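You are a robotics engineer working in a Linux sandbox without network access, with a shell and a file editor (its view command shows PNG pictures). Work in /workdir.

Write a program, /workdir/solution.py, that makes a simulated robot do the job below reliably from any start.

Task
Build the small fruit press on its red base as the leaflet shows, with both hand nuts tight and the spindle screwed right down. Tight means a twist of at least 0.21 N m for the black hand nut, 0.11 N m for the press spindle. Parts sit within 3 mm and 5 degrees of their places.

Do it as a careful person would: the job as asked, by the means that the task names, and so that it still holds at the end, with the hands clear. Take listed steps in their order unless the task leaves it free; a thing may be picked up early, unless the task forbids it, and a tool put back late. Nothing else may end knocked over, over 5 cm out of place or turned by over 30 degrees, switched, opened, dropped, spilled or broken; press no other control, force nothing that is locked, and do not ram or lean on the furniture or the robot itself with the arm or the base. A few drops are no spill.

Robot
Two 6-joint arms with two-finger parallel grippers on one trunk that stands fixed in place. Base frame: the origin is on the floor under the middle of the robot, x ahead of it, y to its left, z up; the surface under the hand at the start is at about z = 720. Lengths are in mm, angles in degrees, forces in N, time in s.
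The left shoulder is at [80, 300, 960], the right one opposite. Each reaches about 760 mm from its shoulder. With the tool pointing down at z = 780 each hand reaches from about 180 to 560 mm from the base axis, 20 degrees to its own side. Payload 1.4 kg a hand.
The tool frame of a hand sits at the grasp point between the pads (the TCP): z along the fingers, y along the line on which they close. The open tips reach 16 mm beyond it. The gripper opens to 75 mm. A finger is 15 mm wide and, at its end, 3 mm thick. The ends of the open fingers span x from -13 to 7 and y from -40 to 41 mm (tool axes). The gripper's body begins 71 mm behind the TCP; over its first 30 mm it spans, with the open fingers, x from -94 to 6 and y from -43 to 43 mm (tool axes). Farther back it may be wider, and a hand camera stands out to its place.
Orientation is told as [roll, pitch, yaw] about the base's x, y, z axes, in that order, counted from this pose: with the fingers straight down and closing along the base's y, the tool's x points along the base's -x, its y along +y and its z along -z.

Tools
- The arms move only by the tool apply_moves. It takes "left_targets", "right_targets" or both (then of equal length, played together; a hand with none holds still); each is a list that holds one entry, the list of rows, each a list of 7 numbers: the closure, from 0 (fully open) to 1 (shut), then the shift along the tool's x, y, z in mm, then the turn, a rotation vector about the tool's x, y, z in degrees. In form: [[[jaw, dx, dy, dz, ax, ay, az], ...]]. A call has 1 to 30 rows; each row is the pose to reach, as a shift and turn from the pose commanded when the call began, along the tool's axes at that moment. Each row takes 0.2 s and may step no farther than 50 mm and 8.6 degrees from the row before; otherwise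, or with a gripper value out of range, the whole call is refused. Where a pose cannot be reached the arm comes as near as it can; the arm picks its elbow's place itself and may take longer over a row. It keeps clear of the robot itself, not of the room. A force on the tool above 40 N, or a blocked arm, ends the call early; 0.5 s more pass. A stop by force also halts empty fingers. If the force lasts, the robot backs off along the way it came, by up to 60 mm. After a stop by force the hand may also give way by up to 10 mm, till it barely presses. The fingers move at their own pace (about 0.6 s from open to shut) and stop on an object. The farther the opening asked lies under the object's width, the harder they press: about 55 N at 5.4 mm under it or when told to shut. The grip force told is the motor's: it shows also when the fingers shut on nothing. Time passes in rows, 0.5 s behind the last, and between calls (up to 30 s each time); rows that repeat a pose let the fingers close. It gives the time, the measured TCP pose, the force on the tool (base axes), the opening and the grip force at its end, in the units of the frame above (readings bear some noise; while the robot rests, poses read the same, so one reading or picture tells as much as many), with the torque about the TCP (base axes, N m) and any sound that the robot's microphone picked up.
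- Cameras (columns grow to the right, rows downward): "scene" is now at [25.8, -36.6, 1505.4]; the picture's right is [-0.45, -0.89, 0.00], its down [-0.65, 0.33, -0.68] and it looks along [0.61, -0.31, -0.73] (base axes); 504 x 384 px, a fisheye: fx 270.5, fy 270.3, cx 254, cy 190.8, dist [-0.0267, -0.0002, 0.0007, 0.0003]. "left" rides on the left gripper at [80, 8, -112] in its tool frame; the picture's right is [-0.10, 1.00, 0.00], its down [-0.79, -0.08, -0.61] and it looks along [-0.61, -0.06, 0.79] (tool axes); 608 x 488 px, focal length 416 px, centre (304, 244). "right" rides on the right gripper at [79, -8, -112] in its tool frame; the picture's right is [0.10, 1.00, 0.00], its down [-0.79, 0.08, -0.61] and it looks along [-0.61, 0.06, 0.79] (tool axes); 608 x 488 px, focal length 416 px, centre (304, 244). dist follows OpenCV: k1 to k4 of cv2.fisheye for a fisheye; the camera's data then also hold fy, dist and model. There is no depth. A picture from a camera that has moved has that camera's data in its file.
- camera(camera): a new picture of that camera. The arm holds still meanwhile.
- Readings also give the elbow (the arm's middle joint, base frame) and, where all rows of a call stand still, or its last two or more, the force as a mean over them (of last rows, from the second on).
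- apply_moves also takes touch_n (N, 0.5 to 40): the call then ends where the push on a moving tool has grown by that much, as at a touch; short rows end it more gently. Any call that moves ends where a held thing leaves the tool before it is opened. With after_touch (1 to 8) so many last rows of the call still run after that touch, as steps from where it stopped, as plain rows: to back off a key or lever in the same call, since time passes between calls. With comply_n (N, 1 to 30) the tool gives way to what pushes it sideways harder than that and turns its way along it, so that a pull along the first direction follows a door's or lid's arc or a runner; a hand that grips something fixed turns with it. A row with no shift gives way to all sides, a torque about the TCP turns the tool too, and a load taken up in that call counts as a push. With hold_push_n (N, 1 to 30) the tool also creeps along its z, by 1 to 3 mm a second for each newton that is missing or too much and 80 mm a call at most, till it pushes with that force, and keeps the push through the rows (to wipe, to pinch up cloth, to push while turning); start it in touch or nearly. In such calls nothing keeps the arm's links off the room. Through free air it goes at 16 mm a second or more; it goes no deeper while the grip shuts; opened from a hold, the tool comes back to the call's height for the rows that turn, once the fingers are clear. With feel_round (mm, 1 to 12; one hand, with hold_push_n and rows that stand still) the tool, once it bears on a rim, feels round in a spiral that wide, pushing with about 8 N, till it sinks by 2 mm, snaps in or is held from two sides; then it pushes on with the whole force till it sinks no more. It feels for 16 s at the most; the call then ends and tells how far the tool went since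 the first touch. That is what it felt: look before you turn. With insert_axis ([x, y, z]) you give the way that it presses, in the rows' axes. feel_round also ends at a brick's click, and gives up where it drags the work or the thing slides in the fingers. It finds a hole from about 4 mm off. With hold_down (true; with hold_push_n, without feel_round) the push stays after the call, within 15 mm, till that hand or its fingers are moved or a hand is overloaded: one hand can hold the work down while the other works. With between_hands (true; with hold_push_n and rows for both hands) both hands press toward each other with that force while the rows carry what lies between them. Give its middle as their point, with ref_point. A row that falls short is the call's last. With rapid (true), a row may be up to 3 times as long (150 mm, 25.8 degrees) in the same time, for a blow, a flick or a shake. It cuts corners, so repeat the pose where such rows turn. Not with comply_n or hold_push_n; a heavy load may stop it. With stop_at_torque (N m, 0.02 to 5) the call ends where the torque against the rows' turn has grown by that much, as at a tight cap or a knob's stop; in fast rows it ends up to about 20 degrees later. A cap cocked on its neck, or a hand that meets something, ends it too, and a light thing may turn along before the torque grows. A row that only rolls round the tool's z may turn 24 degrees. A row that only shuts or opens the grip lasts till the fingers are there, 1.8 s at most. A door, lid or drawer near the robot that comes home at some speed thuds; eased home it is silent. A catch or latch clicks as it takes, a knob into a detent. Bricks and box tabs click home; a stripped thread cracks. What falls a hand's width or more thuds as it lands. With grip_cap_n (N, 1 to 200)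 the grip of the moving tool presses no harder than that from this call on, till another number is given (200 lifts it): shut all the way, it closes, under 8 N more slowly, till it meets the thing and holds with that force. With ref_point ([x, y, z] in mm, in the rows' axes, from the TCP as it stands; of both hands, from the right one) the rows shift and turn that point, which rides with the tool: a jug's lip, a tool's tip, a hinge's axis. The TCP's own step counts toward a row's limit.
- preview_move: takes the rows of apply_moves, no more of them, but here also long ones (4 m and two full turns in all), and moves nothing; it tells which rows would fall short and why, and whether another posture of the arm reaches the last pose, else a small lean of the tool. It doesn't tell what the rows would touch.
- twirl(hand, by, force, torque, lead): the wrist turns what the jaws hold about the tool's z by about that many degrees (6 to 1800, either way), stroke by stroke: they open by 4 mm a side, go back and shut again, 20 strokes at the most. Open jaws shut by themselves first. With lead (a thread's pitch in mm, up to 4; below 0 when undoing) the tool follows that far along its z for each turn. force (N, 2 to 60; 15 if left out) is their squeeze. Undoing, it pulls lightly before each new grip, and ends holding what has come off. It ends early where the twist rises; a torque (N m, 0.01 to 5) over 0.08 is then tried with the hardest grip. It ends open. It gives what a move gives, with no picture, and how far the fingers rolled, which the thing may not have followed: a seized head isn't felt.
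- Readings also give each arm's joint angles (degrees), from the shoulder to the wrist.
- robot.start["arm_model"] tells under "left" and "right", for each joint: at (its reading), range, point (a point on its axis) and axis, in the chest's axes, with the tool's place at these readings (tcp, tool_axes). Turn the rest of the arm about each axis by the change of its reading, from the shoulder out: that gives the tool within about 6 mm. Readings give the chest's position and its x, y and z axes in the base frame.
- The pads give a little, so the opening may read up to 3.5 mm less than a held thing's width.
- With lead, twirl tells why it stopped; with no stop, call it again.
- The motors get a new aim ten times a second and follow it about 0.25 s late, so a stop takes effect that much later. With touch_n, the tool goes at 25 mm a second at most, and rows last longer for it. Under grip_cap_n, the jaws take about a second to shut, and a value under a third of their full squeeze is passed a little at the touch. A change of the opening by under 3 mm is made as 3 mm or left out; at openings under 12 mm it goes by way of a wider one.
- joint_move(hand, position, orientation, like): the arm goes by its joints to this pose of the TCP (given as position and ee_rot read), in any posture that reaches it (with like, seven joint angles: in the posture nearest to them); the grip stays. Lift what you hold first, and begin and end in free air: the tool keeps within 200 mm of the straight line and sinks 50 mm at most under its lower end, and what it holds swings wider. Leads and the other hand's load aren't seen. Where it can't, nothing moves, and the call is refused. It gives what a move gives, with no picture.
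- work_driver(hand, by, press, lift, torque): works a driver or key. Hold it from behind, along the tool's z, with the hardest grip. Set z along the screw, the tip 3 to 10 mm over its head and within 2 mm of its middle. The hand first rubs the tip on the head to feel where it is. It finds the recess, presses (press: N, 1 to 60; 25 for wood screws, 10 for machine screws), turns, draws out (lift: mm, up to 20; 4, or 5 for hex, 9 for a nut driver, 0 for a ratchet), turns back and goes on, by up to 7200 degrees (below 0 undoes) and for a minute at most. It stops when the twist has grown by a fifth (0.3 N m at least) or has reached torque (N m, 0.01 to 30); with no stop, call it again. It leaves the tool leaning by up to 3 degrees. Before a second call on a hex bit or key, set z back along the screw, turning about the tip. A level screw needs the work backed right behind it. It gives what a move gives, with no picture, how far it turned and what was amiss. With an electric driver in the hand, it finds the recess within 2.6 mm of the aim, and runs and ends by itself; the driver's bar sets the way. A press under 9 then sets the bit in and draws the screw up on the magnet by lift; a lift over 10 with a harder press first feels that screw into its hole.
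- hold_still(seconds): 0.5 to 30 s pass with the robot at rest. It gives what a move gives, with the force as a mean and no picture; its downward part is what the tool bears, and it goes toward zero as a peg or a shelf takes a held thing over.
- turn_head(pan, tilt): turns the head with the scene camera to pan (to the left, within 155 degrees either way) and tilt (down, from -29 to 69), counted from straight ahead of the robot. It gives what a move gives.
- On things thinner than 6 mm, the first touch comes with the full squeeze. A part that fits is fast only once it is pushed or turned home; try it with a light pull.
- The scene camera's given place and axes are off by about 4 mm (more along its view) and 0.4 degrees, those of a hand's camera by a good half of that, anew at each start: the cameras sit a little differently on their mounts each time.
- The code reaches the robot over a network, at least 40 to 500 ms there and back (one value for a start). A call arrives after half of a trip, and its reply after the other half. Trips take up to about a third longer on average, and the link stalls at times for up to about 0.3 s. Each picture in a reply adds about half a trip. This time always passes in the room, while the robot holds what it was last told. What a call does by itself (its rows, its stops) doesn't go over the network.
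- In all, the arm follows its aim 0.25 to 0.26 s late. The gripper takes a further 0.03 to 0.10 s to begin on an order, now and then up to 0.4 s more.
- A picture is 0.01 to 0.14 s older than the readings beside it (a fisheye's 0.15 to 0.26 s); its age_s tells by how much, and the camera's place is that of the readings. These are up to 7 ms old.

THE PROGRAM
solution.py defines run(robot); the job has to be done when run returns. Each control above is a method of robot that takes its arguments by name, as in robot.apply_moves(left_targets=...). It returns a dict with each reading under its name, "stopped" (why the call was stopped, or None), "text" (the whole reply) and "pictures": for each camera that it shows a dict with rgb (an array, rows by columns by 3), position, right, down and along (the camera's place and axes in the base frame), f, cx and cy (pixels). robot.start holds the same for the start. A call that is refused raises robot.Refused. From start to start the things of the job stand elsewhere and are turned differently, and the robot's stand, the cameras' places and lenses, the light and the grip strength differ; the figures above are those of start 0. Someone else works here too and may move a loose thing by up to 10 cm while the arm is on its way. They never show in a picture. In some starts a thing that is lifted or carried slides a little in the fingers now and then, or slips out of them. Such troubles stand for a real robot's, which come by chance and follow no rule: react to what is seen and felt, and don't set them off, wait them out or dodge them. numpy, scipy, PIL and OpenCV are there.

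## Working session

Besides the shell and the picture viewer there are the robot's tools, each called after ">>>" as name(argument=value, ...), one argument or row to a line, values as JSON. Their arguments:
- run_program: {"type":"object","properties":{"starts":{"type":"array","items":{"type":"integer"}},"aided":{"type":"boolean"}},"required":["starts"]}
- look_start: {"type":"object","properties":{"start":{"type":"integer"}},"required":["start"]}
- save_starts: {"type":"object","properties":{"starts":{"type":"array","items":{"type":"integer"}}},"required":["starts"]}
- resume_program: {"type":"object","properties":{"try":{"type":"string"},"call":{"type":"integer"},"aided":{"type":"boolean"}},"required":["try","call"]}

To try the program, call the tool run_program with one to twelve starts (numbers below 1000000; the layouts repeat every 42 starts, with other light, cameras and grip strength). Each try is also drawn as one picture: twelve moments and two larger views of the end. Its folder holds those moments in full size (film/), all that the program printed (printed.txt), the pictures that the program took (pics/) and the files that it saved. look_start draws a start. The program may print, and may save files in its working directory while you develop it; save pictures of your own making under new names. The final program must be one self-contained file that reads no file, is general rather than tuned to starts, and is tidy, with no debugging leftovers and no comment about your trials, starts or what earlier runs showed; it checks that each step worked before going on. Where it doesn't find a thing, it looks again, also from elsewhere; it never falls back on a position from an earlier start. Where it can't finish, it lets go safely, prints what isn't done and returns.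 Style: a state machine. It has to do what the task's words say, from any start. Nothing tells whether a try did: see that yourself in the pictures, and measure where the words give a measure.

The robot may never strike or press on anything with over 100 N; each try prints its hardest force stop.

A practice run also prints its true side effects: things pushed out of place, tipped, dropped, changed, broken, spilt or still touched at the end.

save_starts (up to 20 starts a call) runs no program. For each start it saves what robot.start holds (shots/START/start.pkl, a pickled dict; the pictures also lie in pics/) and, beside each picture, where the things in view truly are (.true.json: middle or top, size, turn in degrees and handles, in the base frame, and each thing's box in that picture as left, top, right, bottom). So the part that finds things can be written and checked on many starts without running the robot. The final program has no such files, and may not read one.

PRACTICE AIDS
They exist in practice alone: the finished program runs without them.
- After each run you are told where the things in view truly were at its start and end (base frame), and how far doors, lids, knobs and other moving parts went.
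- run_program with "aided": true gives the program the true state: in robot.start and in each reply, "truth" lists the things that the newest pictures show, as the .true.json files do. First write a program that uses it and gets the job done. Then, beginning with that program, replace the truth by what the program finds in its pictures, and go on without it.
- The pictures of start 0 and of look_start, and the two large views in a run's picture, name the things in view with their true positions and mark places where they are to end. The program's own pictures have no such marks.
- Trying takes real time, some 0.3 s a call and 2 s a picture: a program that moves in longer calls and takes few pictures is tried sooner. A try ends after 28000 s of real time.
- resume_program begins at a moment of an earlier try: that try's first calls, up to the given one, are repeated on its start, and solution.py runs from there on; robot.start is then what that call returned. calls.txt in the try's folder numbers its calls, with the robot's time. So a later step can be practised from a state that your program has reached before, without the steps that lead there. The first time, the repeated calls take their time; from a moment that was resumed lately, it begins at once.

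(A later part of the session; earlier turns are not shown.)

```bash
cd /workdir; cat src/g_plan.py
```

```text
# ---------------------------------------------------------------- ways to hold the parts

HALVES = (0, 180)
ROUND = tuple(range(0, 360, 12))
APPROACH_PLAY = 12.0
FINGERTIP = np.array([1.0, 0, 15.5])


class Grip:
    """The fingertips go depth beyond a point of the part and close along the part's y, turned by yaw.

    They let go by opening spare more than the width. Steep tilts and long levers are worth avoiding.
    """

    def __init__(self, point, depth, yaw, width, spare, tilt, roll=0):
        rotation = rot(roll * X) @ heading(yaw, tilt)
        self.frame = pose(np.asarray(point, float) - rotation @ (FINGERTIP - depth * Z), rotation)
        self.tilt, self.width, self.spare = tilt, width, spare
        self.cost = 0.06 * tilt + 0.12 * abs(point[0]) + 0.04 * point[2] + 0.25 * max(tilt + point[2] / 2 - 68, tilt - 38, 0)


class Kind:
    """A sort of part: its shape, the turns that leave it the same, and its grips.

    It is lifted straight by lift where it is taken, and lowered straight by drop to its seat.
    If it misses the seat's opening by more than play, it comes to rest rim above the seat.
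    In the fingers it may sag sideways by about sag degrees.
    Pinches are grips from any side, by which one hand takes it only to pass it to the other.
    """

    def __init__(self, shape, turns, holds, pinches, lift, drop, rim, play, sag=0.3):
        self.shape, self.turns, self.lift, self.drop, self.rim, self.play = shape, turns, lift, drop, rim, play
        self.sag, self.pinches = sag, []
        self.grips = [Grip(*hold, tilt) for hold in holds for tilt in range(0, 55, 5)]
        for (point, depth, yaw, width, roll), tilt in itertools.product(pinches, range(0, 360, 15)):
            grip, balls = Grip(point, depth, yaw, width, 8, tilt, roll), hand_balls(width + 4)
            grip.cost = 0.05 * np.linalg.norm(point - shape.middle) - 0.3 * depth
            if (shape.distance(carry(grip.frame, balls[:, :3])) > balls[:, 3] - 3).all():
                self.pinches.append(grip)


STAVE_HOLDS = [((0, 0, 92), 8, 0, 31, 4), ((0, 0, 72), 9, 0, 31, 4), ((0, 0, 86), 9, 90, 12, 6), ((0, 0, 72), 9, 90, 12, 6)]
STAVE_PINCHES = [((0, 0, z), depth, yaw, width, 0) for z in range(15, 80, 15)
                 for depth, yaw, width in ((2, 0, 31), (7, 0, 31), (7, 90, 12))]
BAR_HOLDS = [((x, 0, 9), 4, 0, 34, 10) for x in range(-24, 25, 12)]
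BAR_PINCHES = [((x, 0, 9), 4, 0, width, roll) for x in (-85, -50, 50, 85) for width, roll in ((34, 0), (18, 90), (18, -90))]
SPINDLE_PINCHES = [((0, 0, z), 4, yaw, 12, 0) for z in (15, 28, 40) for yaw in range(0, 180, 15)]
KINDS = {
    "stave": Kind(make_stave(), HALVES, STAVE_HOLDS, STAVE_PINCHES, 70, 100, 22.3, (1.4, 0.3)),
    "hoop": Kind(make_hoop(), ROUND, [((0, 68.6, 5), 0, yaw, 16, 6) for yaw in HALVES],
                 [((0, 68.6, z), 0, yaw, 16, 0) for z in (5, 17.5) for yaw in HALVES], 30, 40, 17, (2, 2), 3),
    "plunger": Kind(make_plunger(), ROUND, [((0, 0, 116), 8, 0, 28, 10)],
                    [((0, 0, z), 8, 0, 28, 0) for z in (45, 65, 85)], 30, 115, 23, (2, 2)),
    "cap": Kind(make_cap(), ROUND, [((0, 0, 7), 3, 0, 30, 10)],
                [((0, 0, 7), depth, 0, 30, 0) for depth in (0, 3)], 25, 25, 9.7, (1, 1)),
    "crossbar": Kind(make_bar(), HALVES, BAR_HOLDS, BAR_PINCHES, 30, 40, 25.6, (0.9, 0.9)),
    "nut": Kind(make_nut(), ROUND, [((0, 0, 13), 6, 0, 32, 10)],
                [((0, 0, 13), depth, 0, 32, 0) for depth in (0, 3)], 25, 25, 8.3, (1, 1)),
    "spindle": Kind(make_spindle(), HALVES, [((0, 0, HANDLE), 8, 0, 28, 10)], SPINDLE_PINCHES, 40, 40, 22.7, (0.5, 0.5)),
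}


def rate_holds(arm, frames, grips, rise, ignore, extra=0.0):
    """How well the arm can hold the part at each frame with each grip, there and raised by rise.

    Postures like those in which it has lately failed count less.
    """
    merits = np.full((len(frames), len(grips)), -np.inf)
    tools = np.array([[frame @ grip.frame for grip in grips] for frame in frames])
    facing = wrap(np.degrees(np.arctan2(-tools[..., 0, 1], tools[..., 1, 1])) - arm.bearing(tools[..., :3, 3]))
    rows, columns = np.nonzero((np.abs(facing) < 112) & (tools[..., 2, 2] < -0.3))
    if not len(rows):
        return merits
    joints, slack = arm.reach(tools[rows, columns])
    slack = np.minimum(slack, arm.reach(pose(rise * Z) @ tools[rows, columns])[1])
    openings, costs = np.array([(grip.width + grip.spare + extra, grip.cost) for grip in grips])[columns].T
    for snag in arm.snags:
        costs += 15 * np.exp(-((joints - snag) ** 2).sum(1) / 600)
    for opening in set(openings[slack > 1]):
        some = (slack > 1) & (openings == opening)
        room = arm.clearance(joints[some], opening, ignore, laden=False)
        merits[rows[some], columns[some]] = (0.7 * np.minimum(room, 8) + 3 * np.minimum(room - 2, 0) - costs[some]
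                                             + 0.3 * np.minimum(slack[some], 18) + 0.4 * np.minimum(slack[some] - 9, 0)
                                             - 0.015 * np.abs(facing[rows[some], columns[some]]))
    return merits


def spun(frame, turns):
    return [frame @ upright(0, 0, 0, turn) for turn in turns]


class Plan:
    """Which arm takes a thing by which grip, how the thing is turned for that, and where it brings it.

    That is its seat, if the plan is final; else a place on the way, or None for the other hand.
    """

    def __init__(self, merit, arm, thing, grip=None, turn=0, seat=None, final=False):
        self.merit, self.arm, self.thing, self.grip = merit, arm, thing, grip
        self.turn, self.seat, self.final = turn, seat, final


def rate_picks(arm, thing):
    kind = KINDS[thing.name]
    return rate_holds(arm, spun(thing.frame, kind.turns), kind.grips, kind.lift, [thing], APPROACH_PLAY)


def rate_places(arm, thing, seats, ignore=()):
    kind = KINDS[thing.name]
    return seats, rate_holds(arm, seats, kind.grips, kind.drop, [thing, *ignore])


def rate_turns(arm, thing, seat, sweep):
    """Rates the thing's turns on a thread by how well the arm can turn it on by this sweep from each."""
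    point, count = seat[:3, 3], sweep // 10
    seats, merits = rate_places(arm, thing, spun(upright(*point, arm.bearing(point)), range(80, -81, -10)))
    return seats[:-count], np.array([merits[first:first + count + 1].min(0) for first in range(len(seats) - count)])


def best_plan(arm, thing, picks, seats, places):
    kind = KINDS[thing.name]
    total = picks.max(0) + places.max(0)
    grip = total.argmax()
    turn, seat = kind.turns[picks[:, grip].argmax()], seats[places[:, grip].argmax()]
    return Plan(total[grip], arm, thing, kind.grips[grip], turn, seat, True)


def best_of(plans):
    return max(plans, key=lambda plan: plan.merit)


def plan_move(arms, thing, rate):
    """The best way for one of the arms to bring the thing to one of the places that rate(arm) tells."""
    return best_of(best_plan(arm, thing, rate_picks(arm, thing), *rate(arm)) for arm in arms)


def plan_shift(arms, thing, rate):
    """The best way to stand the thing on a free place from which it is easier to bring to its seat."""
    room, kind, plans = arms[0].room, KINDS[thing.name], [Plan(-np.inf, arms[0], thing)]
    rated, picks, origin = {arm: rate(arm) for arm in arms}, [rate_picks(arm, thing) for arm in arms], thing.frame
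    for place in room.flat_places:
        if room.clearance(carry(place, kind.shape.points + 14 * Z)).min() > 8:
            plan = best_of(best_plan(arm, thing, pick, *rate_places(arm, thing, spun(place, range(0, 360, 30))))
                           for arm, pick in zip(arms, picks))
            thing.frame = place
            plan.merit, plan.final = min(plan.merit, plan_move(arms, thing, rated.get).merit) - 5, False
            thing.frame = origin
            plans.append(plan)
    return best_of(plans)


def plan_strokes(arms, thing, seat):
    """The best way for one of the arms to go on turning a thing that is on its thread, and the sweep of its strokes."""
    steepness = np.array([[-0.1 * grip.tilt for grip in KINDS[thing.name].grips]])
    choices = [(best_plan(arm, thing, steepness, *rate_turns(arm, thing, seat, sweep)), sweep)
               for arm in arms for sweep in (60, 90, 120, 140)]
    return max(choices, key=lambda choice: choice[0].merit + 0.1 * choice[1])


def hand_gaps(kind, held, width):
    """How far a second hand, at each turn and grip, stays from the hand in which the part lies as held tells."""
    first, turns = make_hand(width), np.array(spun(held, kind.turns))
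    first.solids += make_gripper(width + 8).solids
    gaps = []
    for grip in kind.grips:
        wide = hand_balls(grip.width + grip.spare + APPROACH_PLAY)
        balls = np.vstack([hand_balls(grip.width), wide, wide - (0, 0, 50, 0)])
        points = np.array([carry(turn @ grip.frame, balls[:, :3]) for turn in turns])
        gaps.append((first.distance(points.reshape(-1, 3), 70.0).reshape(len(turns), -1) - balls[:, 3]).min(1))
    return np.transpose(gaps)


def points_inward(arm, tools):
    return tools[..., :3, 2] @ unit(X - arm.outward * Y - Z) > 0.3


def meeting_poses(arm, dice):
    """Joint vectors that bring the hand, turned in all sorts of ways, between the arms and well over the press."""
    tools = np.tile(np.eye(4), (3000, 1, 1))
    tools[:, :3, :3] = Rotation.from_quat(dice.normal(size=(len(tools), 4))).as_matrix()
    tools[:, :3, 3] = (380, 0, TABLE + 290) + dice.uniform(-1, 1, (len(tools), 3)) * (70, 90, 40)
    joints, slack = arm.reach(tools[points_inward(arm, tools)])
    return joints[(slack > 12) & (arm.clearance(joints, laden=False) > 35)]


def plan_meeting(giver, poses, thing, held, width, seats, places):
    """Where the giver shows a thing that lies in its hand as held tells, and the other arm's plan from there."""
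    taker, kind = giver.partner, KINDS[thing.name]
    gaps = hand_gaps(kind, held, width)
    worth = places.max(0) + 0.6 * np.minimum(gaps, 10) + 5 * np.minimum(gaps - 2, 0)
    turns, grips = np.unravel_index(np.argsort(-worth, axis=None)[:16], worth.shape)
    offers = np.array([held @ upright(0, 0, 0, kind.turns[t]) @ kind.grips[g].frame for t, g in zip(turns, grips)])
    tools = giver.calibration.true(poses)[:, None] @ offers
    rows, columns = np.nonzero(points_inward(taker, tools))
    plan, shown = Plan(-np.inf, taker, thing), None
    if len(rows):
        joints, slack = taker.reach(tools[rows, columns])
        slack = np.minimum(slack, taker.reach(tools[rows, columns] @ pose(-70 * Z))[1])
        merits = worth[turns, grips][columns] + 0.4 * np.minimum(slack, 15) + 3 * np.minimum(slack - 4, 0)
        merits -= 2 * (tools[rows, columns, 2, 2] + (giver.calibration.true(poses)[rows, 2, 2]))
        for best in np.argsort(-merits)[:12]:
            turn, grip = turns[columns[best]], grips[columns[best]]
            body = giver.body(poses[rows[best]], width)
            if (taker.clearance(joints[best], kind.grips[grip].width + 8, [thing], others=[body])[0] > 0
                    and giver.room.clearance(carry(body.frame @ held, kind.shape.points), [thing]).min() > 25):
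                seat = seats[places[:, grip].argmax()]
                plan = Plan(merits[best] - 12, taker, thing, kind.grips[grip], kind.turns[turn], seat, True)
                shown = body.frame
                break
    return shown, plan


def plan_relay(giver, thing, rate, dice):
    """The best way for the giver to take the thing so that the other arm can take it over."""
    kind = KINDS[thing.name]
    picks = rate_holds(giver, spun(thing.frame, kind.turns), kind.pinches, kind.lift, [thing], APPROACH_PLAY)
    plans = [Plan(-np.inf, giver, thing)]
    if picks.max() > -30:
        poses, places = meeting_poses(giver, dice), rate(giver.partner)
        for index in np.argsort(-picks.max(0))[:24]:
            grip, merit = kind.pinches[index], picks[:, index].max()
            if merit + 8 > best_of(plans).merit:
                merit += plan_meeting(giver, poses, thing, inv(grip.frame), grip.width, *places)[1].merit
                plans.append(Plan(merit, giver, thing, grip, kind.turns[picks[:, index].argmax()]))
    return best_of(plans)


def resting_place(arm):
    """Where the arm can stand its load for a new grip: a stave on a block of a rack, the spindle in its holder,
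    all else where a part has stood."""
    thing, room = arm.load, arm.room
    spots = {"stave": [rack.frame @ pose((SLOT_STEP * block + shift, 0, 26)) for rack in room.named("rack")
                       for block in (-1.5, -0.5, 0.5, 1.5) for shift in (0, -4, 4)],
             "spindle": [holder.frame for holder in room.named("holder")]}.get(thing.name, room.flat_places)
    places = [place for spot in spots for place in spun(spot, range(0, 360, 30))]
    joints, slack = arm.reach(np.array(places) @ inv(arm.in_hand))
    skin = np.array([carry(place, thing.shape.points + 14 * Z) for place in places])
    merits = (np.minimum(slack, 12) + np.minimum(arm.clearance(joints, arm.opening + 18, laden=False), 12)
              + 2 * np.minimum(room.clearance(skin, [thing, *room.named("holder")]).min(1), 12))
    return places[merits.argmax()]


def plan_staves(arms, staves, pockets):
    """Shares out the staves among the pockets, which are filled in the given order; a plan for each pocket."""
    room, kind = arms[0].room, KINDS["stave"]
    picks = [[rate_picks(arm, stave) for arm in arms] for stave in staves]
    present, table = list(room.things), []
    for pocket in pockets:
        places = [rate_places(arm, staves[0], spun(pocket, HALVES), staves) for arm in arms]
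        table.append([best_of(best_plan(arm, stave, pick, *place) for arm, pick, place in zip(arms, own, places))
                      for stave, own in zip(staves, picks)])
        room.things.append(Thing("stave", kind.shape, pocket))
    room.things[:] = present
    risks = np.exp(np.maximum([[plan.merit for plan in row] for row in table], -100) / -10)
    return [table[i][j] for i, j in zip(*linear_sum_assignment(risks))]
```

```bash
cd /workdir; cat src/h_hand.py
```

```text
# ---------------------------------------------------------------- taking and placing

def fit_thing(arm, view, thing, sigma, reach=0):
    """Fits a thing that stands in the room; reach is how many pixels from its known place it is sought."""
    placed = inv(arm.eye) @ thing.frame
    fit, sought = (Fit(view, [thing.shape], lambda x: [placed @ twist(x)], sigma, arm.screens([thing])) for _ in range(2))
    fit.refine()
    if reach:
        sought.search(reach)
        fit = max(fit, sought.refine((3, 2)).refine(), key=lambda one: 3 * one.found[0] - 2 * one.expected[0])
    LOG('  fit', thing.name, fit.x, fit.found, fit.share)
    SHOW(thing.name, view, fit)
    return fit


def update(arm, thing, sigma, reach):
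    """Looks where exactly a thing is. One that is hidden, or held by the other hand, need not be made out."""
    fit = fit_thing(arm, arm.look(), thing, sigma, reach)
    if fit.found[0] >= 15 and fit.share[0] > 0.58:
        thing.frame = thing.frame @ twist(fit.x)
    elif fit.expected[0] >= 20 and thing is not arm.partner.load:
        raise Trouble(f"the {thing.name} is not where it was")


def look_at_load(arm, view):
    """Measures how the load lies in the hand, where it may have slid down and tipped."""
    hand, screens, sag = inv(arm.calibration.mount), arm.screens([arm.load]), KINDS[arm.load.name].sag

    def about(motion, sigma):
        return Fit(view, [arm.load.shape], lambda x: [hand @ twist(x) @ twist(motion) @ arm.as_taken], sigma, screens)

    def moved(fit):
        return untwist(inv(hand) @ fit.scene(fit.x)[0] @ inv(arm.as_taken))

    def merit(fit):
        shift, turn = np.linalg.norm(moved(fit).reshape(2, 3), axis=1)
        return 3 * fit.found[0] - 2 * fit.expected[0] - 10 * min((shift / 3.5) ** 2 + turn / 5, 1) - 0.2 * shift - 0.3 * turn

    def slide(down, tip=0, roll=0):
        return untwist(pose(9 * Z - down * unit(arm.tool[2, :3] * (1, 0, 1))) @ twist((0, 0, 0, roll, tip, 0)) @ pose(-9 * Z))

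    def likeliest(downs, tips):
        wide = about(np.zeros(6), [8, 0.4, 15, sag, 6, 0.25])
        rolls = range(-2 * int(sag), 2 * int(sag) + 1, 3)
        wide.search(4, [slide(*start) for start in itertools.product(downs, tips, rolls)])
        return wide.x

    def best(starts):
        return max((about(start, [1.5, 0.4, 1.5, sag, 2, 0.25]).refine() for start in starts), key=merit)

    fit = best([slide(down) for down in range(-6, 25, 2)] + [likeliest(range(-6, 25, 4), range(-9, 10, 3))])
    if fit.share[0] < 0.9:
        cells = itertools.product(np.arange(-24, 23, 4).reshape(4, 3) + 2, np.arange(-18, 19, 3.3).reshape(3, 4))
        fit = max(fit, best(likeliest(*cell) for cell in cells), key=merit)
    motion = moved(fit)
    arm.in_hand = twist(motion) @ arm.as_taken
    LOG('  load', arm.load.name, motion, fit.found, fit.share, 'op', arm.opening); SHOW('load', view, fit)
    if np.abs(motion).max() > 3:
        arm.as_taken = arm.in_hand
        LOG('SLID')


def grips(arm):
    return arm.grip.width - 4.5 < arm.opening < arm.grip.width + 2.5


def holds_badly(arm, seat):
    """Tells if the load has slid so far in the fingers that it had better be taken anew for this seat."""
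    shift, turn = np.linalg.norm(untwist(arm.in_hand @ arm.grip.frame).reshape(2, 3), axis=1)
    return shift > 9 or turn > 7 or arm.reach(holding_at(arm, seat, (KINDS[arm.load.name].rim + 7) * Z))[1] < -2


def check_load(arm, seat):
    look_at_load(arm, arm.look())
    if holds_badly(arm, seat):
        raise Trouble(f"the {arm.load.name} has slid in the fingers")


def take(plan):
    arm, thing, grip = plan.arm, plan.thing, plan.grip
    thing.frame, arm.grip = thing.frame @ upright(0, 0, 0, plan.turn), grip
    spin = 0.01 if KINDS[thing.name].turns == ROUND else 3
    doubt = np.array([6, 6, 6, 2.5, 2.5, spin] if thing.fallen else [10, 10, 3.5, 0.7, 0.7, spin])
    arm.snags.append(arm.reach(thing.frame @ grip.frame)[0])
    arm.set_opening(grip.width + grip.spare + APPROACH_PLAY)
    arm.travel(arm.back_from(thing.frame @ grip.frame, 110, 8))
    update(arm, thing, doubt, 25)
    arm.go(arm.back_from(thing.frame @ grip.frame, 38))
    update(arm, thing, np.minimum(0.6 * doubt, [2.5, 2.5, 2.5, 1.5, 1.5, 1]), 6)
    arm.settle(thing.frame @ grip.frame, 1.0, 12)
    error = untwist(inv(arm.tool) @ thing.frame @ grip.frame)
    LOG('  grasp err', untwist(inv(thing.frame @ grip.frame) @ arm.tool))
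    arm.set_opening(0, grip_cap_n=200)
    LOG('  opening', arm.opening)
    if not grips(arm):
        raise Trouble(f"the fingers missed the {thing.name}")
    arm.snags.pop()
    arm.load, arm.origin = thing, arm.tool
    arm.in_hand = arm.as_taken = twist(error * (1, 0, 1, 0, 1, 0)) @ inv(grip.frame)


def present(arm, rate, dice):
    """Holds the load out to the other arm. Gives that arm's plan for it."""
    thing = arm.load
    look_at_load(arm, arm.look())
    shown, plan = plan_meeting(arm, meeting_poses(arm, dice), thing, arm.in_hand, arm.grip.width, *rate(arm.partner))
    LOG('MEET', arm.side, plan.merit, plan.grip and (plan.grip.width, plan.grip.tilt, shown[:3, 3], lean_of(shown)))
    if plan.merit < -40:
        raise Trouble(f"the {thing.name} can't be passed to the other hand")
    arm.travel(shown)
    look_at_load(arm, arm.look())
    thing.frame = arm.tool @ arm.in_hand
    return plan


def offset_from(arm, seat):
    """Where the load is, in its seat's axes."""
    return untwist(inv(seat) @ arm.tool @ arm.in_hand)


def holding_at(arm, seat, offset):
    """The tool's frame that puts the load at this offset, a shift with or without a turn, from its seat."""
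    return seat @ twist(np.r_[offset, 0, 0, 0]) @ inv(arm.in_hand)


def hover(arm, seat, height):
    """Brings the load to this height over its seat and lines it up by the camera. Gives the last view."""
    arm.travel(arm.column(holding_at(arm, seat, height * Z)))
    for _ in range(3):
        view = arm.look()
        look_at_load(arm, view)
        arm.sight_base(view)
        rise = offset_from(arm, seat)[2]
        LOG('  hover', offset_from(arm, seat))
        if rise < height + 25:
            return view
        frames = np.array([holding_at(arm, seat, level * Z) for level in np.arange(rise, height, -8)])
        arm.settle(frames[(arm.reach(frames)[1] > -1).argmax()], 1.2)
        arm.go(holding_at(arm, seat, (height + 6) * Z), 7)
    raise Trouble(f"the {arm.load.name} does not come down to its place")


def cross_check(arm, seat):
    """Lets the other hand's camera see how the load stands over the base, if that hand can get there."""
    helper, thing = arm.partner, arm.load
    thing.frame, origin = arm.tool @ arm.in_hand, thing.frame
    spot = seat[:3, 3] + (50 * helper.outward * Y if thing.name == "crossbar" else 20 * Z)
    with contextlib.suppress(Trouble):
        helper.travel(helper.lookout(spot, -10 * helper.outward, 35, 280))
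        view = helper.look()
        if helper.sight_base(view):
            fit = fit_thing(helper, view, thing, [2, 2, 1.5, 0.7, 0.7, 0.01 if KINDS[thing.name].turns == ROUND else 0.7])
            if fit.found[0] >= 20 and fit.share[0] > 0.65:
                arm.bias = thing.frame @ twist(fit.x) @ inv(thing.frame) @ arm.bias
    helper.park()
    thing.frame = origin


class Opening:
    """Where an opening may lie about its supposed place, given the landings that missed it."""

    MARKS = np.linspace(-4, 4, 41)

    def __init__(self, play):
        self.play = play
        self.odds = (2 + self.MARKS[:, None] ** 2 + self.MARKS ** 2) ** -2.5

    def hits(self, places, axis, blur):
        return 1 / (1 + np.exp((np.abs(np.subtract.outer(places, self.MARKS)) - self.play[axis]) / blur))

    def aim(self):
        chance = self.hits(self.MARKS, 0, 0.3) @ self.odds @ self.hits(self.MARKS, 1, 0.3)
        return self.MARKS[list(np.unravel_index(chance.argmax(), chance.shape))]

    def missed(self, place):
        self.odds *= 1 - 0.9 * np.outer(self.hits(place[0], 0, 0.18), self.hits(place[1], 1, 0.18))


def bear_on(arm, seat, offsets, forces):
    """Leads the load through offsets from its seat while its foot pushes with these forces, in the seat's axes."""
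    arm.bear([holding_at(arm, seat, offset) for offset in offsets], arm.in_hand[:3, 3], np.dot(forces, seat[:3, :3].T))
    return offset_from(arm, seat)


def creep(arm, seat, step, force, end, lean=(0, 0, 0)):
    """Edges the load on by steps under a steady force, till it is at the end or goes no further."""
    here = first = offset_from(arm, seat)[:3]
    way, stalls = unit(step), 0
    while here @ way < end and stalls < 2:
        anchor = np.where(force, here, first)
        offsets = [(*(anchor + share * step), *lean) for share in (0.5, 1, 1)]
        before, here = here, bear_on(arm, seat, offsets, force)[:3]
        stalls = 0 if (here - before) @ way > 0.25 * step @ way else stalls + 1
        LOG('   creep', here, arm.force)
    return here


def press(arm, seat):
    """Lowers the load, as it lies, till it bears on something. Tells how high it stays."""
    return creep(arm, seat, -4 * Z, -1.5 * Z, 6)[2]


def lift_to(arm, seat, offset):
    """Takes the load off what it bears on, and brings it to this offset in free air."""
    here = offset_from(arm, seat)
    if here[2] < offset[2] - 4:
        arm.go(holding_at(arm, seat, (*here[:2], offset[2], *here[3:])), 5, free=False)
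    arm.settle(holding_at(arm, seat, offset), 1.0, 7, 3)


def peck(arm, seat, place, rim, rub=0.0):
    """Sets the load down lightly at this place, and rubs it to and fro along the seat's y with this force."""
    lift_to(arm, seat, (*place, rim + 7))
    rows = [(5, 0, 0), (2.5, 0, 0), (0, 0, 0), (-2, 0, 1), (-3.5, 0, 2)]
    if rub:
        rows += [(-3.5, share * rub, 3) for share in (0.5, 1, 1, 0, -1, -1, 0, 0.5, 0)]
    return bear_on(arm, seat, [(*place, rim + rise) for rise, _, _ in rows], [(0, y, -z) for _, y, z in rows])


def insert(arm, seat, rub=0.0):
    """Tries the load on its seat's opening till it sinks in, and presses it home."""
    kind = KINDS[arm.load.name]
    opening = Opening(kind.play)
    for attempt in range(1, 25):
        aim = opening.aim()
        landing = peck(arm, seat, aim, kind.rim, rub * (attempt > 1))
        LOG('  peck', aim, landing, arm.force)
        height = press(arm, seat)
        if height < min(kind.rim - 6, 10):
            return
        if height > kind.rim + 8:
            raise Trouble(f"something lies in the way of the {arm.load.name}")
        opening.missed(aim)
        if attempt % 4 == 0 or height < kind.rim - 5:
            lift_to(arm, seat, (*aim, kind.rim + 8))
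            check_load(arm, seat)
    raise Trouble(f"the {arm.load.name} does not go in")


def rock_in(arm, seat, across, way):
    """Sets the stave down leaning, so that one corner dips into the pocket, slides it along the seat's y
    till that corner meets the wall, and rights it. Tells if it has sunk in."""
    rim, lean, shove = KINDS["stave"].rim, -5.0 * way * X, 2.5 * way * Y - 3 * Z
    lift_to(arm, seat, (across, -6 * way, rim + 8, *lean))
    LOG('  start', offset_from(arm, seat))
    rows = ((5.5, 0), (3, 0), (1, 0), (-1, 1), (-2, 2), (-2, 3))
    bear_on(arm, seat, [(across, -6 * way, rim + rise, *lean) for rise, _ in rows], [-force * Z for _, force in rows])
    corner = creep(arm, seat, 3 * way * Y, shove, 7, lean)
    if abs(corner[0]) > 15:
        raise Trouble("the stave does not meet its pocket")
    if corner[1] * way >= 7:
        return False
    shares = np.linspace(0.2, 1, 5)
    landing = bear_on(arm, seat, [(*(corner + share * (way * Y - 4 * Z)), *(1 - share) * lean) for share in shares], shove)
    LOG('  righted', landing)
    return press(arm, seat) < rim - 12


def insert_stave(arm, seat):
    """Rocks the stave into its pocket. It slides forward or sideways: drawn backward, it would lift off."""
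    forward = arm.tool[:3, 2] @ seat[:3, 1]
    for attempt, across in enumerate((0, 0, 2, -2, 1, -1, 3.5, -3.5) if arm.grip.width > 20 else (0, 0, 1)):
        sunk = rock_in(arm, seat, across, np.sign(forward) if abs(forward) > 0.2 else (-1) ** attempt)
        LOG('  rock', attempt, offset_from(arm, seat), arm.force)
        if sunk:
            return
        lift_to(arm, seat, (KINDS["stave"].rim + 8) * Z)
        check_load(arm, seat)
    raise Trouble("the stave does not go in")


def release(arm):
    arm.relax()
    arm.load.frame = arm.tool @ arm.in_hand
    arm.load = None
    arm.set_opening(arm.grip.width + arm.grip.spare)
    arm.back_off()


def put_back(arm):
    """Lays the load down as it was found."""
    arm.travel(arm.column(arm.origin, 30))
    arm.go(shifted(arm.origin, 2 * Z), 6)
    release(arm)


def set_down(arm, place):
    """Stands the load on a flat place, or the spindle in its holder."""
    thing = arm.load
    if thing.name == "spindle":
        hover(arm, place, KINDS["spindle"].rim + 9)
        insert(arm, place)
    else:
        hover(arm, place, 12)
        lift_to(arm, place, 8 * Z)
        press(arm, place)
    release(arm)
    thing.frame = upright(*thing.frame[:2, 3], place[2, 3], yaw_of(thing.frame))
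```

```bash
cd /workdir; cat src/i_screw.py; cat dev/devlog.py dev/j1.py
```

```text
# ---------------------------------------------------------------- screwing

NUT_PITCH = 1.5
NUT_TWIST = 0.42
SPINDLE_PITCH = 1.75
SPINDLE_TWIST = 0.22
FIRST_TURN = 70
THREAD_START = {"nut": 8.3, "spindle": 11.5}


def arc(start, end):
    return start + eased(int(abs(end - start) / 7.7) + 1) * (end - start)


def swing(arm, seat, held, height, start, end, free, **options):
    """Swings the hand about the seat's axis, where a part at this height lies in it as held tells."""
    frames = [seat @ upright(0, 0, height, angle) @ inv(held) for angle in arc(start, end)]
    arm.follow(arm.path_through(frames), free, **options)


def start_thread(arm, seat):
    """Sets the load on its thread, turns it under a light push, and tries with a light pull if it has taken."""
    kind, start = KINDS[arm.load.name], THREAD_START[arm.load.name]
    opening, clear = Opening(kind.play), kind.rim + 10
    for _ in range(12):
        turns = [holding_at(arm, seat, (0, 0, start + 5, 0, 0, -angle)) for angle in range(10, FIRST_TURN + 1, 10)]
        sweep = max(10.0 * np.cumprod(arm.reach(np.array(turns))[1] > -1).sum(), 30)
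        aim = opening.aim()
        axis = seat @ pose((*aim, 0))
        peck(arm, axis, (0, 0), kind.rim)
        height = press(arm, axis)
        LOG('  landed', aim, offset_from(arm, seat), arm.force)
        if height < start + 5:
            low = bear_on(arm, axis, [(0, 0, height - 2, 0, 0, angle) for angle in arc(0, -sweep)], -5 * Z)[2]
            swung = axis @ upright(0, 0, 0, -sweep)
            high = creep(arm, swung, 4 * Z, 1.5 * Z, low + 6)[2]
            LOG('  turned', low, 'pulled', offset_from(arm, swung), arm.force)
            if high < low + 5:
                return
            lift_to(arm, swung, clear * Z)
            swing(arm, axis, arm.in_hand, clear, -sweep, 0, True)
        lift_to(arm, axis, clear * Z)
        opening.missed(aim)
        check_load(arm, seat)
    raise Trouble(f"the {arm.load.name} does not take its thread")


def gauge(arm, thing, seat, height):
    """Looks how high the thing stands on its thread, and how a handle is turned. Gives None if it isn't seen."""
    thing.frame = seat @ pose(height * Z)
    view = arm.look()
    arm.sight_base(view)
    placed, handle = inv(arm.eye) @ thing.frame, thing.name == "spindle"
    fit = Fit(view, [thing.shape], lambda x: [placed @ upright(*x)], [1, 1, 3, 90 if handle else 0.01], arm.screens([thing]))
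    if handle:
        fit.search(14, [(0, 0, 0, yaw) for yaw in range(0, 180, 10)])
    fit.refine((4, 2.5, 1.5, 0.8, 0.6))
    LOG('  gauge', thing.name, fit.x, fit.found, fit.share, 'h', height + fit.x[2])
    SHOW(thing.name, view, fit)
    if fit.found[0] < 15 or fit.share[0] < 0.55:
        return None
    thing.frame = thing.frame @ upright(*fit.x)
    return height + fit.x[2]


def tighten(arm, seat, held, height):
    """Turns on in small steps for as long as the nut resists. Tells if it is tight."""
    arm.set_opening(0, grip_cap_n=200)
    start = offset = yaw_of(inv(seat) @ arm.tool @ held)
    twists = [0.0]
    while offset > start - 24 and (len(twists) < 3 or twists[-1] > 0.2):
        swing(arm, seat, held, height, offset, offset - 3, False)
        offset -= 3
        twists.append(arm.moment[2])
        LOG('  twist', start - offset, start - yaw_of(inv(seat) @ arm.tool @ held), arm.moment)
        if min(twists[-2:]) > NUT_TWIST:
            return True
    return False


def run_nut_down(plan, sweep):
    """Turns a nut that has taken its thread stroke by stroke, till it is tight."""
    arm, nut, seat, grip = plan.arm, plan.thing, plan.seat, plan.grip
    held, height, middle = inv(grip.frame), nut.frame[2, 3] - seat[2, 3], -sweep / 2
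    arm.grip = grip
    arm.set_opening(grip.width + grip.spare)
    arm.travel(arm.back_from(seat @ upright(0, 0, height, middle) @ grip.frame, 35))
    height = gauge(arm, nut, seat, height)
    if height is None:
        raise Trouble("the nut is not on its thread")
    arm.settle(seat @ upright(0, 0, height, middle) @ grip.frame, 1.0, 12)
    angle, tight = middle, False
    for stroke in range(1, 41):
        swing(arm, seat, held, height, angle, 0, True)
        if stroke % 4 == 0:
            height = gauge(arm, nut, seat, height) or height
        arm.set_opening(0, grip_cap_n=22)
        if not grips(arm):
            raise Trouble("the fingers missed the nut")
        try:
            swing(arm, seat, held, height, 0, -sweep, False, stop_at_torque=0.25)
            resists = height < -0.5
        except Stopped:
            resists = True
        angle = yaw_of(inv(seat) @ arm.tool @ held)
        height = max(height + NUT_PITCH * angle / 360, -1)
        LOG('  stroke', stroke, angle, height, arm.moment, arm.opening)
        tight = resists and height < 2 and tighten(arm, seat, held, height)
        arm.relax()
        arm.set_opening(grip.width + grip.spare)
        angle = yaw_of(inv(seat) @ arm.tool @ held)
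        if tight:
            break
    swing(arm, seat, held, height, angle, middle, True)
    arm.back_off(35)
    height = gauge(arm, nut, seat, height) or height
    if not tight or height > 2:
        raise Trouble("the nut does not get tight")


class Crank:
    """Drives the spindle's handle round with the closed fingertips of the arm that is best placed for it."""

    RADIUS = 29.0
    TIP = np.array([-1.0, 0, 13])

    def __init__(self, arms, spindle, seat):
        self.spindle, self.seat = spindle, seat
        self.height = spindle.frame[2, 3] - seat[2, 3]
        self.lean(*max(itertools.product(arms, range(20, 45, 5)), key=self.rate))

    def lean(self, arm, tilt):
        bearing = arm.bearing(self.seat[:3, 3])
        self.arm, self.rotation = arm, heading(bearing, tilt)
        self.near = bearing + 180
        self.centre = self.seat[:3, 3] + 2 * compass(bearing) + (HANDLE - 11) * Z

    def rate(self, choice):
        self.lean(*choice)
        slack = self.arm.reach(np.array([self.frame(angle, rise, 42) for angle in range(0, 360, 45) for rise in (0, 54)]))[1]
        return min(slack.min(), 12) - 0.3 * abs(choice[1] - 30)

    def frame(self, angle, height, radius=RADIUS):
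        return pose(self.centre + radius * compass(float(angle)) + height * Z - self.rotation @ self.TIP, self.rotation)

    @property
    def tip(self):
        return carry(self.arm.tool, self.TIP)

    @property
    def angle(self):
        x, y, _ = self.tip - self.centre
        return np.degrees(np.arctan2(y, x))

    def gauge(self):
        self.arm.travel(self.frame(self.near, self.height + 36))
        self.height = gauge(self.arm, self.spindle, self.seat, self.height)
        if self.height is None:
            raise Trouble("the spindle is not on its thread")

    def holds_against_push(self):
        """Pushes the handle on, harder and harder. Tells if it stands the twist that makes it tight."""
        start = self.angle
        for force in (4, 7, 10, 12, 14):
            way = compass(self.angle - 90)
            frame = shifted(self.arm.tool, (self.centre + max(self.height, 0) * Z - self.tip) * Z)
            self.arm.bear([frame] * 6, self.TIP, np.outer(np.minimum(np.arange(4, 10) / 6, 1), force * way))
            felt = -self.arm.force @ way * np.linalg.norm((self.tip - self.seat[:3, 3])[:2]) / 1000
            LOG('  push', force, wrap(start - self.angle), self.tip - self.centre, self.arm.force, felt)
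            if wrap(start - self.angle) > 22:
                return False
            if force >= 10 and felt > SPINDLE_TWIST:
                return True
        return False

    def turn(self):
        """Cranks till the handle stands fast. Tells if it did."""
        arm, tight = self.arm, False
        angle = self.near + wrap(yaw_of(self.spindle.frame) + 80 - self.near, 180)
        arm.settle(self.frame(angle, self.height + 31, 40), 1.5)
        arm.settle(self.frame(angle, self.height, 40), 1.5, 8)
        arm.go(self.frame(angle, self.height), 8)
        while self.height > -3 and not tight:
            stride = 180 if self.height > 3.5 else 54
            arm.follow(arm.path_through([self.frame(angle - gone, max(self.height, 0))
                                         for gone in np.arange(18, stride + 1, 18)]), False)
            angle -= stride
            self.height -= SPINDLE_PITCH * stride / 360
            LOG('  crank', wrap(angle - self.near), self.height, wrap(self.angle - angle), self.tip - self.centre, arm.force)
            if wrap(self.angle - angle) > 32:
                tight = self.holds_against_push()
                angle = self.angle
                arm.go(self.frame(angle, max(self.height, 0)), 6, free=False)
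        self.height = max(self.height, 0)
        for rise in (0, 36):
            arm.go(self.frame(angle + 25, self.height + rise, 38), 8, free=False)
        return tight


import pickle as _pk, time as _tm
np.set_printoptions(precision=2,suppress=True,linewidth=220)
_T0=_tm.time()
def LOG(*a):
    with open('log.txt','a') as f: print('%.0f'%(_tm.time()-_T0),*[round(float(x),2) if isinstance(x,(float,np.floating)) else x for x in a],file=f)
def DUMP(name,o): _pk.dump(o,open(name,'wb'))
_N=[0]
def SHOW(name,view,fit,sc=2):
    im=cv2.resize((255*(view.rgb[...,::-1]/255).clip(0,1)**0.7).astype('u1'),None,fx=sc,fy=sc,interpolation=cv2.INTER_CUBIC); P=[]
    for t in fit.traces():
        t.scan(3); pl,w=t.match(np.zeros(len(t.points)),0.7); P+=list(t.pixels)
        for p,ww in zip(t.pixels,w): cv2.circle(im,tuple(np.round(((p+0.5)*sc-0.5)*8).astype(int)),10,(0,255,0) if ww>0.3 else (255,0,255),-1,cv2.LINE_AA,3)
    if view.bend is None: im=im[::-1,::-1]
    _N[0]+=1; cv2.imwrite('f%03d_%s.jpg'%(_N[0],name),im,[cv2.IMWRITE_JPEG_QUALITY,85])
    with open('log.txt','a') as f: print('      -> f%03d'%_N[0],file=f)
import io as _io, base64 as _b64
class Counting:
    def __init__(s,r,n=0): s.r=r; s.n=n; s.start=r.start; s.Refused=r.Refused; s.truth=[]; s.t=0
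    def __getattr__(s,k):
        v=getattr(s.r,k)
        def f(**kw):
            s.n+=1; out=v(**kw); s.last=out; s.t=out.get('t',s.t)
            if out.get('truth'): s.truth=out['truth']
            for l in out['text'].split('\n'):
                if l.strip() and not l.startswith(('stops so far','left_','right_','chest','head','t:','left joints allow','right joints allow')) and k!='camera' and 'truth' not in l[:8]: LOG('  TEXT',s.n,l[:200])
            return out
        return f
def SAVE(name,robot,state):
    G=globals()
    class P(_pk.Pickler):
        def persistent_id(s,o):
            if o is robot: return 'robot'
            if isinstance(o,type) and G.get(o.__name__) is o and o.__module__==Thing.__module__: return 'c:'+o.__name__
            for k,v in KINDS.items():
                if o is v.shape: return 's:'+k
    with open(name+'.pkl','wb') as f: _pk.dump(robot.n,f); P(f).dump(state)
    LOG('CHECKPOINT',name,'call',robot.n,'t',robot.t)
def LOAD(path,robot):
    G=globals()
    class U(_pk.Unpickler):
        def persistent_load(s,k): return robot if k=='robot' else G[k[2:]] if k[0]=='c' else KINDS[k[2:]].shape
    with open(path,'rb') as f: robot.n=_pk.load(f); return U(f).load()
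def TRUE(robot,word):
    LOG('  TRUTH',[(t['name'][-6:],t['centre'],t['foot_top_z'],t['yaw'],t['tilt']) for t in robot.truth if word in t['name']])
KIND={'oak stave':'stave','iron hoop':'hoop','wooden plunger':'plunger','brass thrust cap':'cap','black hand nut':'nut','red crossbar':'crossbar','press spindle':'spindle'}
MID={'stave':50,'hoop':10,'plunger':69.5,'cap':7,'crossbar':9,'nut':10,'spindle':37}
def brief(T): return [(KIND.get(t['name'],t['name']),*map(int,t['centre']),int(t['yaw']),t['tilt']) for t in T]
_look=Arm.look; SHOTS=[]; LOOKS=[]
def off(room): return np.r_[(475,-58)-room.base.frame[:2,3],0]
def look(self):
    v=_look(self); r=self.robot
    LOOKS.append(dict(n=r.n,side=self.side,tool=self.tool,mount=self.calibration.mount,opening=self.opening,load=self.load and self.load.name,as_taken=self.load and self.as_taken,truth=r.last.get('truth',[]),things=[(t.name,t.frame,t.built,t is self.load) for t in self.room.things],f=_N[0]+1,joints=self.joints))
    if len(LOOKS)%10==0: DUMP('looks.pkl',LOOKS)
    if self.load:
        c=carry(self.tool@self.in_hand,Z*MID[self.load.name])+off(self.room); T=[t for t in r.last.get('truth',[]) if KIND.get(t['name'])==self.load.name]
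        if T: t=min(T,key=lambda t:np.linalg.norm(t['centre']-c)); LOG('  HELD',t['centre']-c,t['tilt'],'est',lean_of(self.tool@self.in_hand),'op',self.opening)
    return v
Arm.look=look
def SHOT(a):
    SHOTS.append(dict(tag=_ST[0],side=a.side,pic=a.robot.last['pictures'][a.side],eye=a.eye,mount=a.calibration.mount,opening=a.opening,truth=a.robot.last.get('truth',[]),things=[(t.name,t.frame,t.built) for t in a.room.things]))
_ST=[0]
def STOCK(job,missing):
    DUMP('shots%d.pkl'%_ST[0],SHOTS); T=[t for s in SHOTS for t in s['truth']]; SHOTS.clear(); _ST[0]+=1; E=[]
    for t in job.room.things:
        if t.name in MID and not t.built:
            D=[q['centre']-carry(t.frame,MID[t.name]*Z)-off(job.room) for q in T if KIND.get(q['name'])==t.name]; E.append((t.name[:3],*map(int,t.frame[:3,3]),int(min(np.linalg.norm(D,axis=1))) if D else -1))
    LOG('STOCK missing',missing,E)
    if missing: LOG('  TRUE',sorted(set(brief([t for t in T if KIND.get(t['name']) in missing]))))
_recover=Job.recover
def recover(self):
    if _tm.time()-_T0>4000 or len(self.troubles)>7: LOG('CAP'); return self.give_up
    return _recover(self)
Job.recover=recover
def run(robot):
    job=Job(Counting(robot)); job.run(job.find_base); DUMP('looks.pkl',LOOKS); print('left',len(job.steps),'troubles',len(job.troubles)); LOG('END',len(job.steps),job.troubles)
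```

```bash
cd /workdir; cat src/k_job.py
```

```text
# ---------------------------------------------------------------- the job

POCKET_ORDER = (36, -36, 108, -108, 180, 0, 72, -72, 144, -144)


class Step:
    """A part that is to go to a seat, in one of the given turns."""

    def __init__(self, name, seat, turns=()):
        self.name, self.seat, self.turns = name, seat, turns
        self.thing, self.tries = None, 0

    def rate(self, arm, thing):
        return rate_places(arm, thing, spun(self.seat, self.turns)) if self.turns else rate_turns(arm, thing, self.seat, FIRST_TURN)

    def filled_by(self, thing):
        return np.linalg.norm((thing.frame - self.seat)[:3, 3]) < 3.5 and not thing.fallen


def leaflet(base):
    steps = [Step("stave", base @ upright(0, 0, FLOOR, angle) @ pose(POCKET_RADIUS * X), HALVES) for angle in POCKET_ORDER]
    return steps + [Step("hoop", base @ pose((FLOOR + 82.7) * Z), range(0, 360, 36)),
                    Step("plunger", base @ pose(FLOOR * Z), ROUND),
                    Step("cap", base @ pose((FLOOR + STEM_TOP) * Z), ROUND),
                    Step("crossbar", base @ upright(0, 0, SHOULDER, 90), HALVES),
                    Step("nut", base @ pose((0, POST, SHOULDER + BAR_HEIGHT))),
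                    Step("nut", base @ pose((0, -POST, SHOULDER + BAR_HEIGHT))),
                    Step("spindle", base @ pose(170.3 * Z))]


class Job:
    """The state machine: each state does its work, checks it, and gives the next state."""

    def __init__(self, robot):
        self.robot, self.room = robot, Room()
        self.arms = [Arm(robot, side, self.room) for side in ("left", "right")]
        self.arms[0].partner, self.arms[1].partner = self.arms[::-1]
        self.steps, self.troubles = [], []
        self.plan = self.failed = self.loss = None
        self.dice = np.random.default_rng(0)

    def run(self, state):
        while state:
            LOG('STATE', state.__name__, 't', self.robot.t, 'call', self.robot.n)
            try:
                state = state()
            except (Trouble, self.robot.Refused) as trouble:
                LOG('TROUBLE', trouble)
                self.troubles.append(str(trouble))
                self.failed = self.failed if state == self.recover else state
                state = self.recover if len(self.troubles) < 16 else self.give_up

    @property
    def step(self):
        return self.steps[0]

    def alone(self, arm):
        arm.partner.park()
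        return arm

    def rating(self, thing):
        """Rates for an arm all the free seats that the thing may go to; the sooner due, the better."""
        def rate(arm):
            seats, merits = zip(*(step.rate(arm, thing) for step in self.steps if step.name == thing.name))
            return sum(seats, []), np.vstack([merit - 3 * rank for rank, merit in enumerate(merits)])
        return rate

    def adopt(self, plan):
        """Takes up a plan, and the step that its seat belongs to."""
        self.plan = plan
        if plan.final:
            self.steps.sort(key=lambda step: np.linalg.norm((step.seat - plan.seat)[:3, 3]) > 1)

    def find_base(self):
        for arm in self.arms:
            arm.park()
        for pan, tilt in ((-5, 58), (10, 54), (-20, 54), (0, 46)):
            self.robot.turn_head(pan=pan, tilt=tilt)
            base = find_base(View(self.robot.camera(camera="scene")["pictures"]["scene"]))
            if base is not None:
                self.room.set_base(base)
                self.steps = leaflet(base)
                return self.calibrate
        self.troubles.append("the red base is not in sight")
        return self.give_up

    def calibrate(self):
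        """First from above, then, once the parts' places are known, also from low down."""
        for arm in self.arms:
            self.alone(arm).calibrate(4 if self.room.clutter else 14)
        SAVE('cal', self.robot, self)
        return self.survey if self.room.clutter else self.choose

    def survey(self):
        """Looks over the table, and closely where a part was lost; again from other sides while a part is missing."""
        step, close, shots = self.step, [], []
        for arm in self.arms:
            arm.park()
            arm.set_opening(75)
        for arm in self.arms:
            if self.loss is not None and np.linalg.norm((self.loss - arm.chain.points[0])[:2]) < 620:
                self.alone(arm)
                close += [shoot(arm, np.r_[self.loss[:2], TABLE + 20], yaw, 310) for yaw in (-45, 0, 45)]
        for yaw in (0, 40, -40):
            for arm in self.arms[::-1]:
                self.alone(arm)
                shots = shots[-13:] + [shoot(arm, carry(self.room.base.frame, (*spot, 0)), yaw) for spot in SURVEY_SPOTS[arm.side]]
            missing = Survey(self.room, close + shots, bool(self.plan)).take_stock([step.name for step in self.steps], close and step.name)
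            STOCK(self, missing)
            if not missing:
                break
        parts, self.loss, self.room.clutter = self.room.loose(step.name), None, 0.0
        if not parts:
            self.troubles.append(f"no {step.name} is in sight")
            return self.give_up
        if not self.plan:
            self.room.flat_places = [thing.frame for thing in self.room.things
                                     if thing.name in ("hoop", "plunger", "crossbar", "cap", "nut")]
            return self.calibrate
        for part in parts:
            if step.turns and step.filled_by(part):
                step.thing = part
                return self.tick_off
        return self.choose

    def choose(self):
        """Picks the part, the arm and the grip for the step. A fallen part goes first.

        One that is awkward to bring goes by way of a free place, or of the other hand.
        """
        if not self.steps:
            return self.finish
        name = self.step.name
        parts = self.room.loose(name)
        fallen = [part for part in parts if part.fallen]
        if not parts:
            return self.survey
        if name == "stave" and not fallen:
            plan = plan_staves(self.arms, parts, [step.seat for step in self.steps if step.name == name][:len(parts)])[0]
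        else:
            plan = best_of(plan_move(self.arms, part, self.rating(part)) for part in fallen or parts)
        thing, rate = plan.thing, self.rating(plan.thing)
        if plan.merit < 10 and name not in ("stave", "spindle"):
            plan = best_of([plan, plan_shift(self.arms, thing, rate)])
        if plan.merit < -18:
            plan = best_of([plan] + [plan_relay(arm, thing, rate, self.dice) for arm in self.arms])
        LOG('MOVE', name, plan.arm.side, plan.merit, plan.grip and (plan.grip.width, plan.grip.tilt), plan.thing.frame[:3, 3], lean_of(plan.thing.frame), plan.seat is not None and plan.seat[:3, 3], 'final' if plan.final else 'shift')
        if plan.merit < -40:
            raise Trouble(f"the {name} is out of reach")
        self.adopt(plan)
        return self.fetch

    def fetch(self):
        arm = self.alone(self.plan.arm)
        take(self.plan)
        arm.go(arm.column(arm.tool, 30), 10)
        return self.after_taking()

    def after_taking(self):
        return self.bring if self.plan.final else self.hand_over if self.plan.seat is None else self.shift

    def shift(self):
        set_down(self.plan.arm, self.plan.seat)
        return self.choose

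    def hand_over(self):
        giver = self.plan.arm
        plan = present(giver, self.rating(giver.load), self.dice)
        take(plan)
        self.adopt(plan)
        release(giver)
        giver.park()
        return self.bring

    def bring(self):
        plan, name = self.plan, self.step.name
        self.step.tries += 1
        view = hover(plan.arm, plan.seat, KINDS[name].rim + 7)
        if self.step.tries < 4 and holds_badly(plan.arm, plan.seat):
            return self.regrip
        if name == "cap":
            plunger = self.room.named("plunger")[0]
            fit = fit_thing(plan.arm, view, plunger, [2, 2, 1, 0.3, 0.3, 0.01])
            if fit.share[0] > 0.6:
                plunger.frame = plunger.frame @ twist(fit.x)
                plan.seat = pose(carry(plunger.frame, STEM_TOP * Z), plan.seat[:3, :3])
        elif name == "crossbar" or name in THREAD_START:
            cross_check(plan.arm, plan.seat)
        return self.fit

    def regrip(self):
        LOG('REGRIP')
        set_down(self.plan.arm, resting_place(self.plan.arm))
        return self.choose

    def fit(self):
        plan, name = self.plan, self.step.name
        if name in THREAD_START:
            start_thread(plan.arm, plan.seat)
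        elif name == "stave":
            insert_stave(plan.arm, plan.seat)
        else:
            insert(plan.arm, plan.seat, 3.0 * (name == "crossbar"))
        return self.let_go

    def let_go(self):
        self.step.thing = self.plan.thing
        release(self.plan.arm)
        return self.after_placing()

    def after_placing(self):
        return {"nut": self.screw_nut, "spindle": self.screw_spindle}.get(self.step.name, self.check)

    def check(self):
        """Looks if the part sits right down on its seat. If it stands too high, it is set in anew."""
        plan, thing = self.plan, self.step.thing
        for yaw in (None, 0, 35, -35):
            if yaw is not None:
                plan.arm.travel(plan.arm.lookout(carry(plan.seat, thing.shape.points.mean(0)), yaw, 25, 260))
            view = plan.arm.look()
            plan.arm.sight_base(view)
            thing.frame = plan.seat
            fit = fit_thing(plan.arm, view, thing, [2, 2, 6, 2, 2, 2], 0 if yaw is None else 25)
            LOG('CHECK', thing.name, fit.x, fit.found, fit.share)
            if fit.found[0] >= 20 and fit.share[0] > 0.7:
                if np.abs(fit.x[:3]).max() < 3.5 and np.abs(fit.x[3:]).max() < 4:
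                    return self.tick_off
                if yaw is not None:
                    thing.frame, plan.turn, self.step.thing = plan.seat @ twist(fit.x), 0, None
                    self.troubles.append(f"the {thing.name} does not sit right")
                    return self.fetch if self.step.tries < 5 else self.give_up
        self.step.thing = None
        raise Trouble(f"the {thing.name} is not in its place")

    def screw_nut(self):
        self.plan, sweep = plan_strokes(self.arms, self.step.thing, self.step.seat)
        LOG('SCREW', self.plan.arm.side, self.plan.grip.tilt, sweep, self.plan.merit)
        self.alone(self.plan.arm)
        run_nut_down(self.plan, sweep)
        return self.tick_off

    def screw_spindle(self):
        SAVE('crank', self.robot, self)
        crank = Crank(self.arms, self.step.thing, self.step.seat)
        self.alone(crank.arm).set_opening(0)
        crank.gauge()
        for _ in range(3):
            tight = crank.turn()
            crank.gauge()
            if tight and crank.height < 3:
                return self.tick_off
        raise Trouble("the spindle does not get tight")

    def tick_off(self):
        self.steps.pop(0).thing.built = True
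        for arm in self.arms:
            arm.snags.clear()
        SAVE(f's{len(self.steps)}', self.robot, self)
        return self.choose

    def recover(self):
        """Frees the hands and picks the work up again where the state of things allows."""
        if not self.plan:
            return self.failed
        arm = self.plan.arm
        if arm.load and not grips(arm):
            arm.load, self.loss = None, arm.tool[:3, 3]
        arm.partner.load = None
        for hand in (arm.partner, arm):
            hand.relax()
            if hand.grip and not hand.load and hand.clearance(hand.joints, others=hand.others)[0] < 15:
                hand.set_opening(max(hand.opening, hand.grip.width) + hand.grip.spare)
                hand.back_off()
        if arm.load:
            self.alone(arm)
            clear = KINDS[arm.load.name].rim + 8
            if self.failed == self.fit and creep(arm, self.plan.seat, 4 * Z, 1.5 * Z, clear)[2] < clear - 4:
                return self.let_go
            return self.regrip if self.failed in (self.bring, self.fit, self.shift) else self.after_taking()
        if not self.steps:
            return self.finish
        if self.step.thing:
            return self.after_placing()
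        for hand in (arm, arm.partner):
            hand.withdraw()
        self.room.clutter = CLUTTER
        return self.survey

    def give_up(self):
        """Puts down what is held, clears the hands away and tells what is left undone."""
        for arm in self.arms:
            for action in (self.unload, Arm.park):
                try:
                    action(arm)
                except (Trouble, self.robot.Refused) as trouble:
                    self.troubles.append(str(trouble))
        print("Not done:", ", ".join(step.name for step in self.steps) or "the whole press")
        print("Last troubles:", "; ".join(self.troubles[-3:]))

    def unload(self, arm):
        if arm.load and self.plan.seat is None:
            put_back(arm)
        elif arm.load:
            set_down(arm, resting_place(arm))

    def finish(self):
        for arm in self.arms:
            arm.park()
        print("The press is built.")
```

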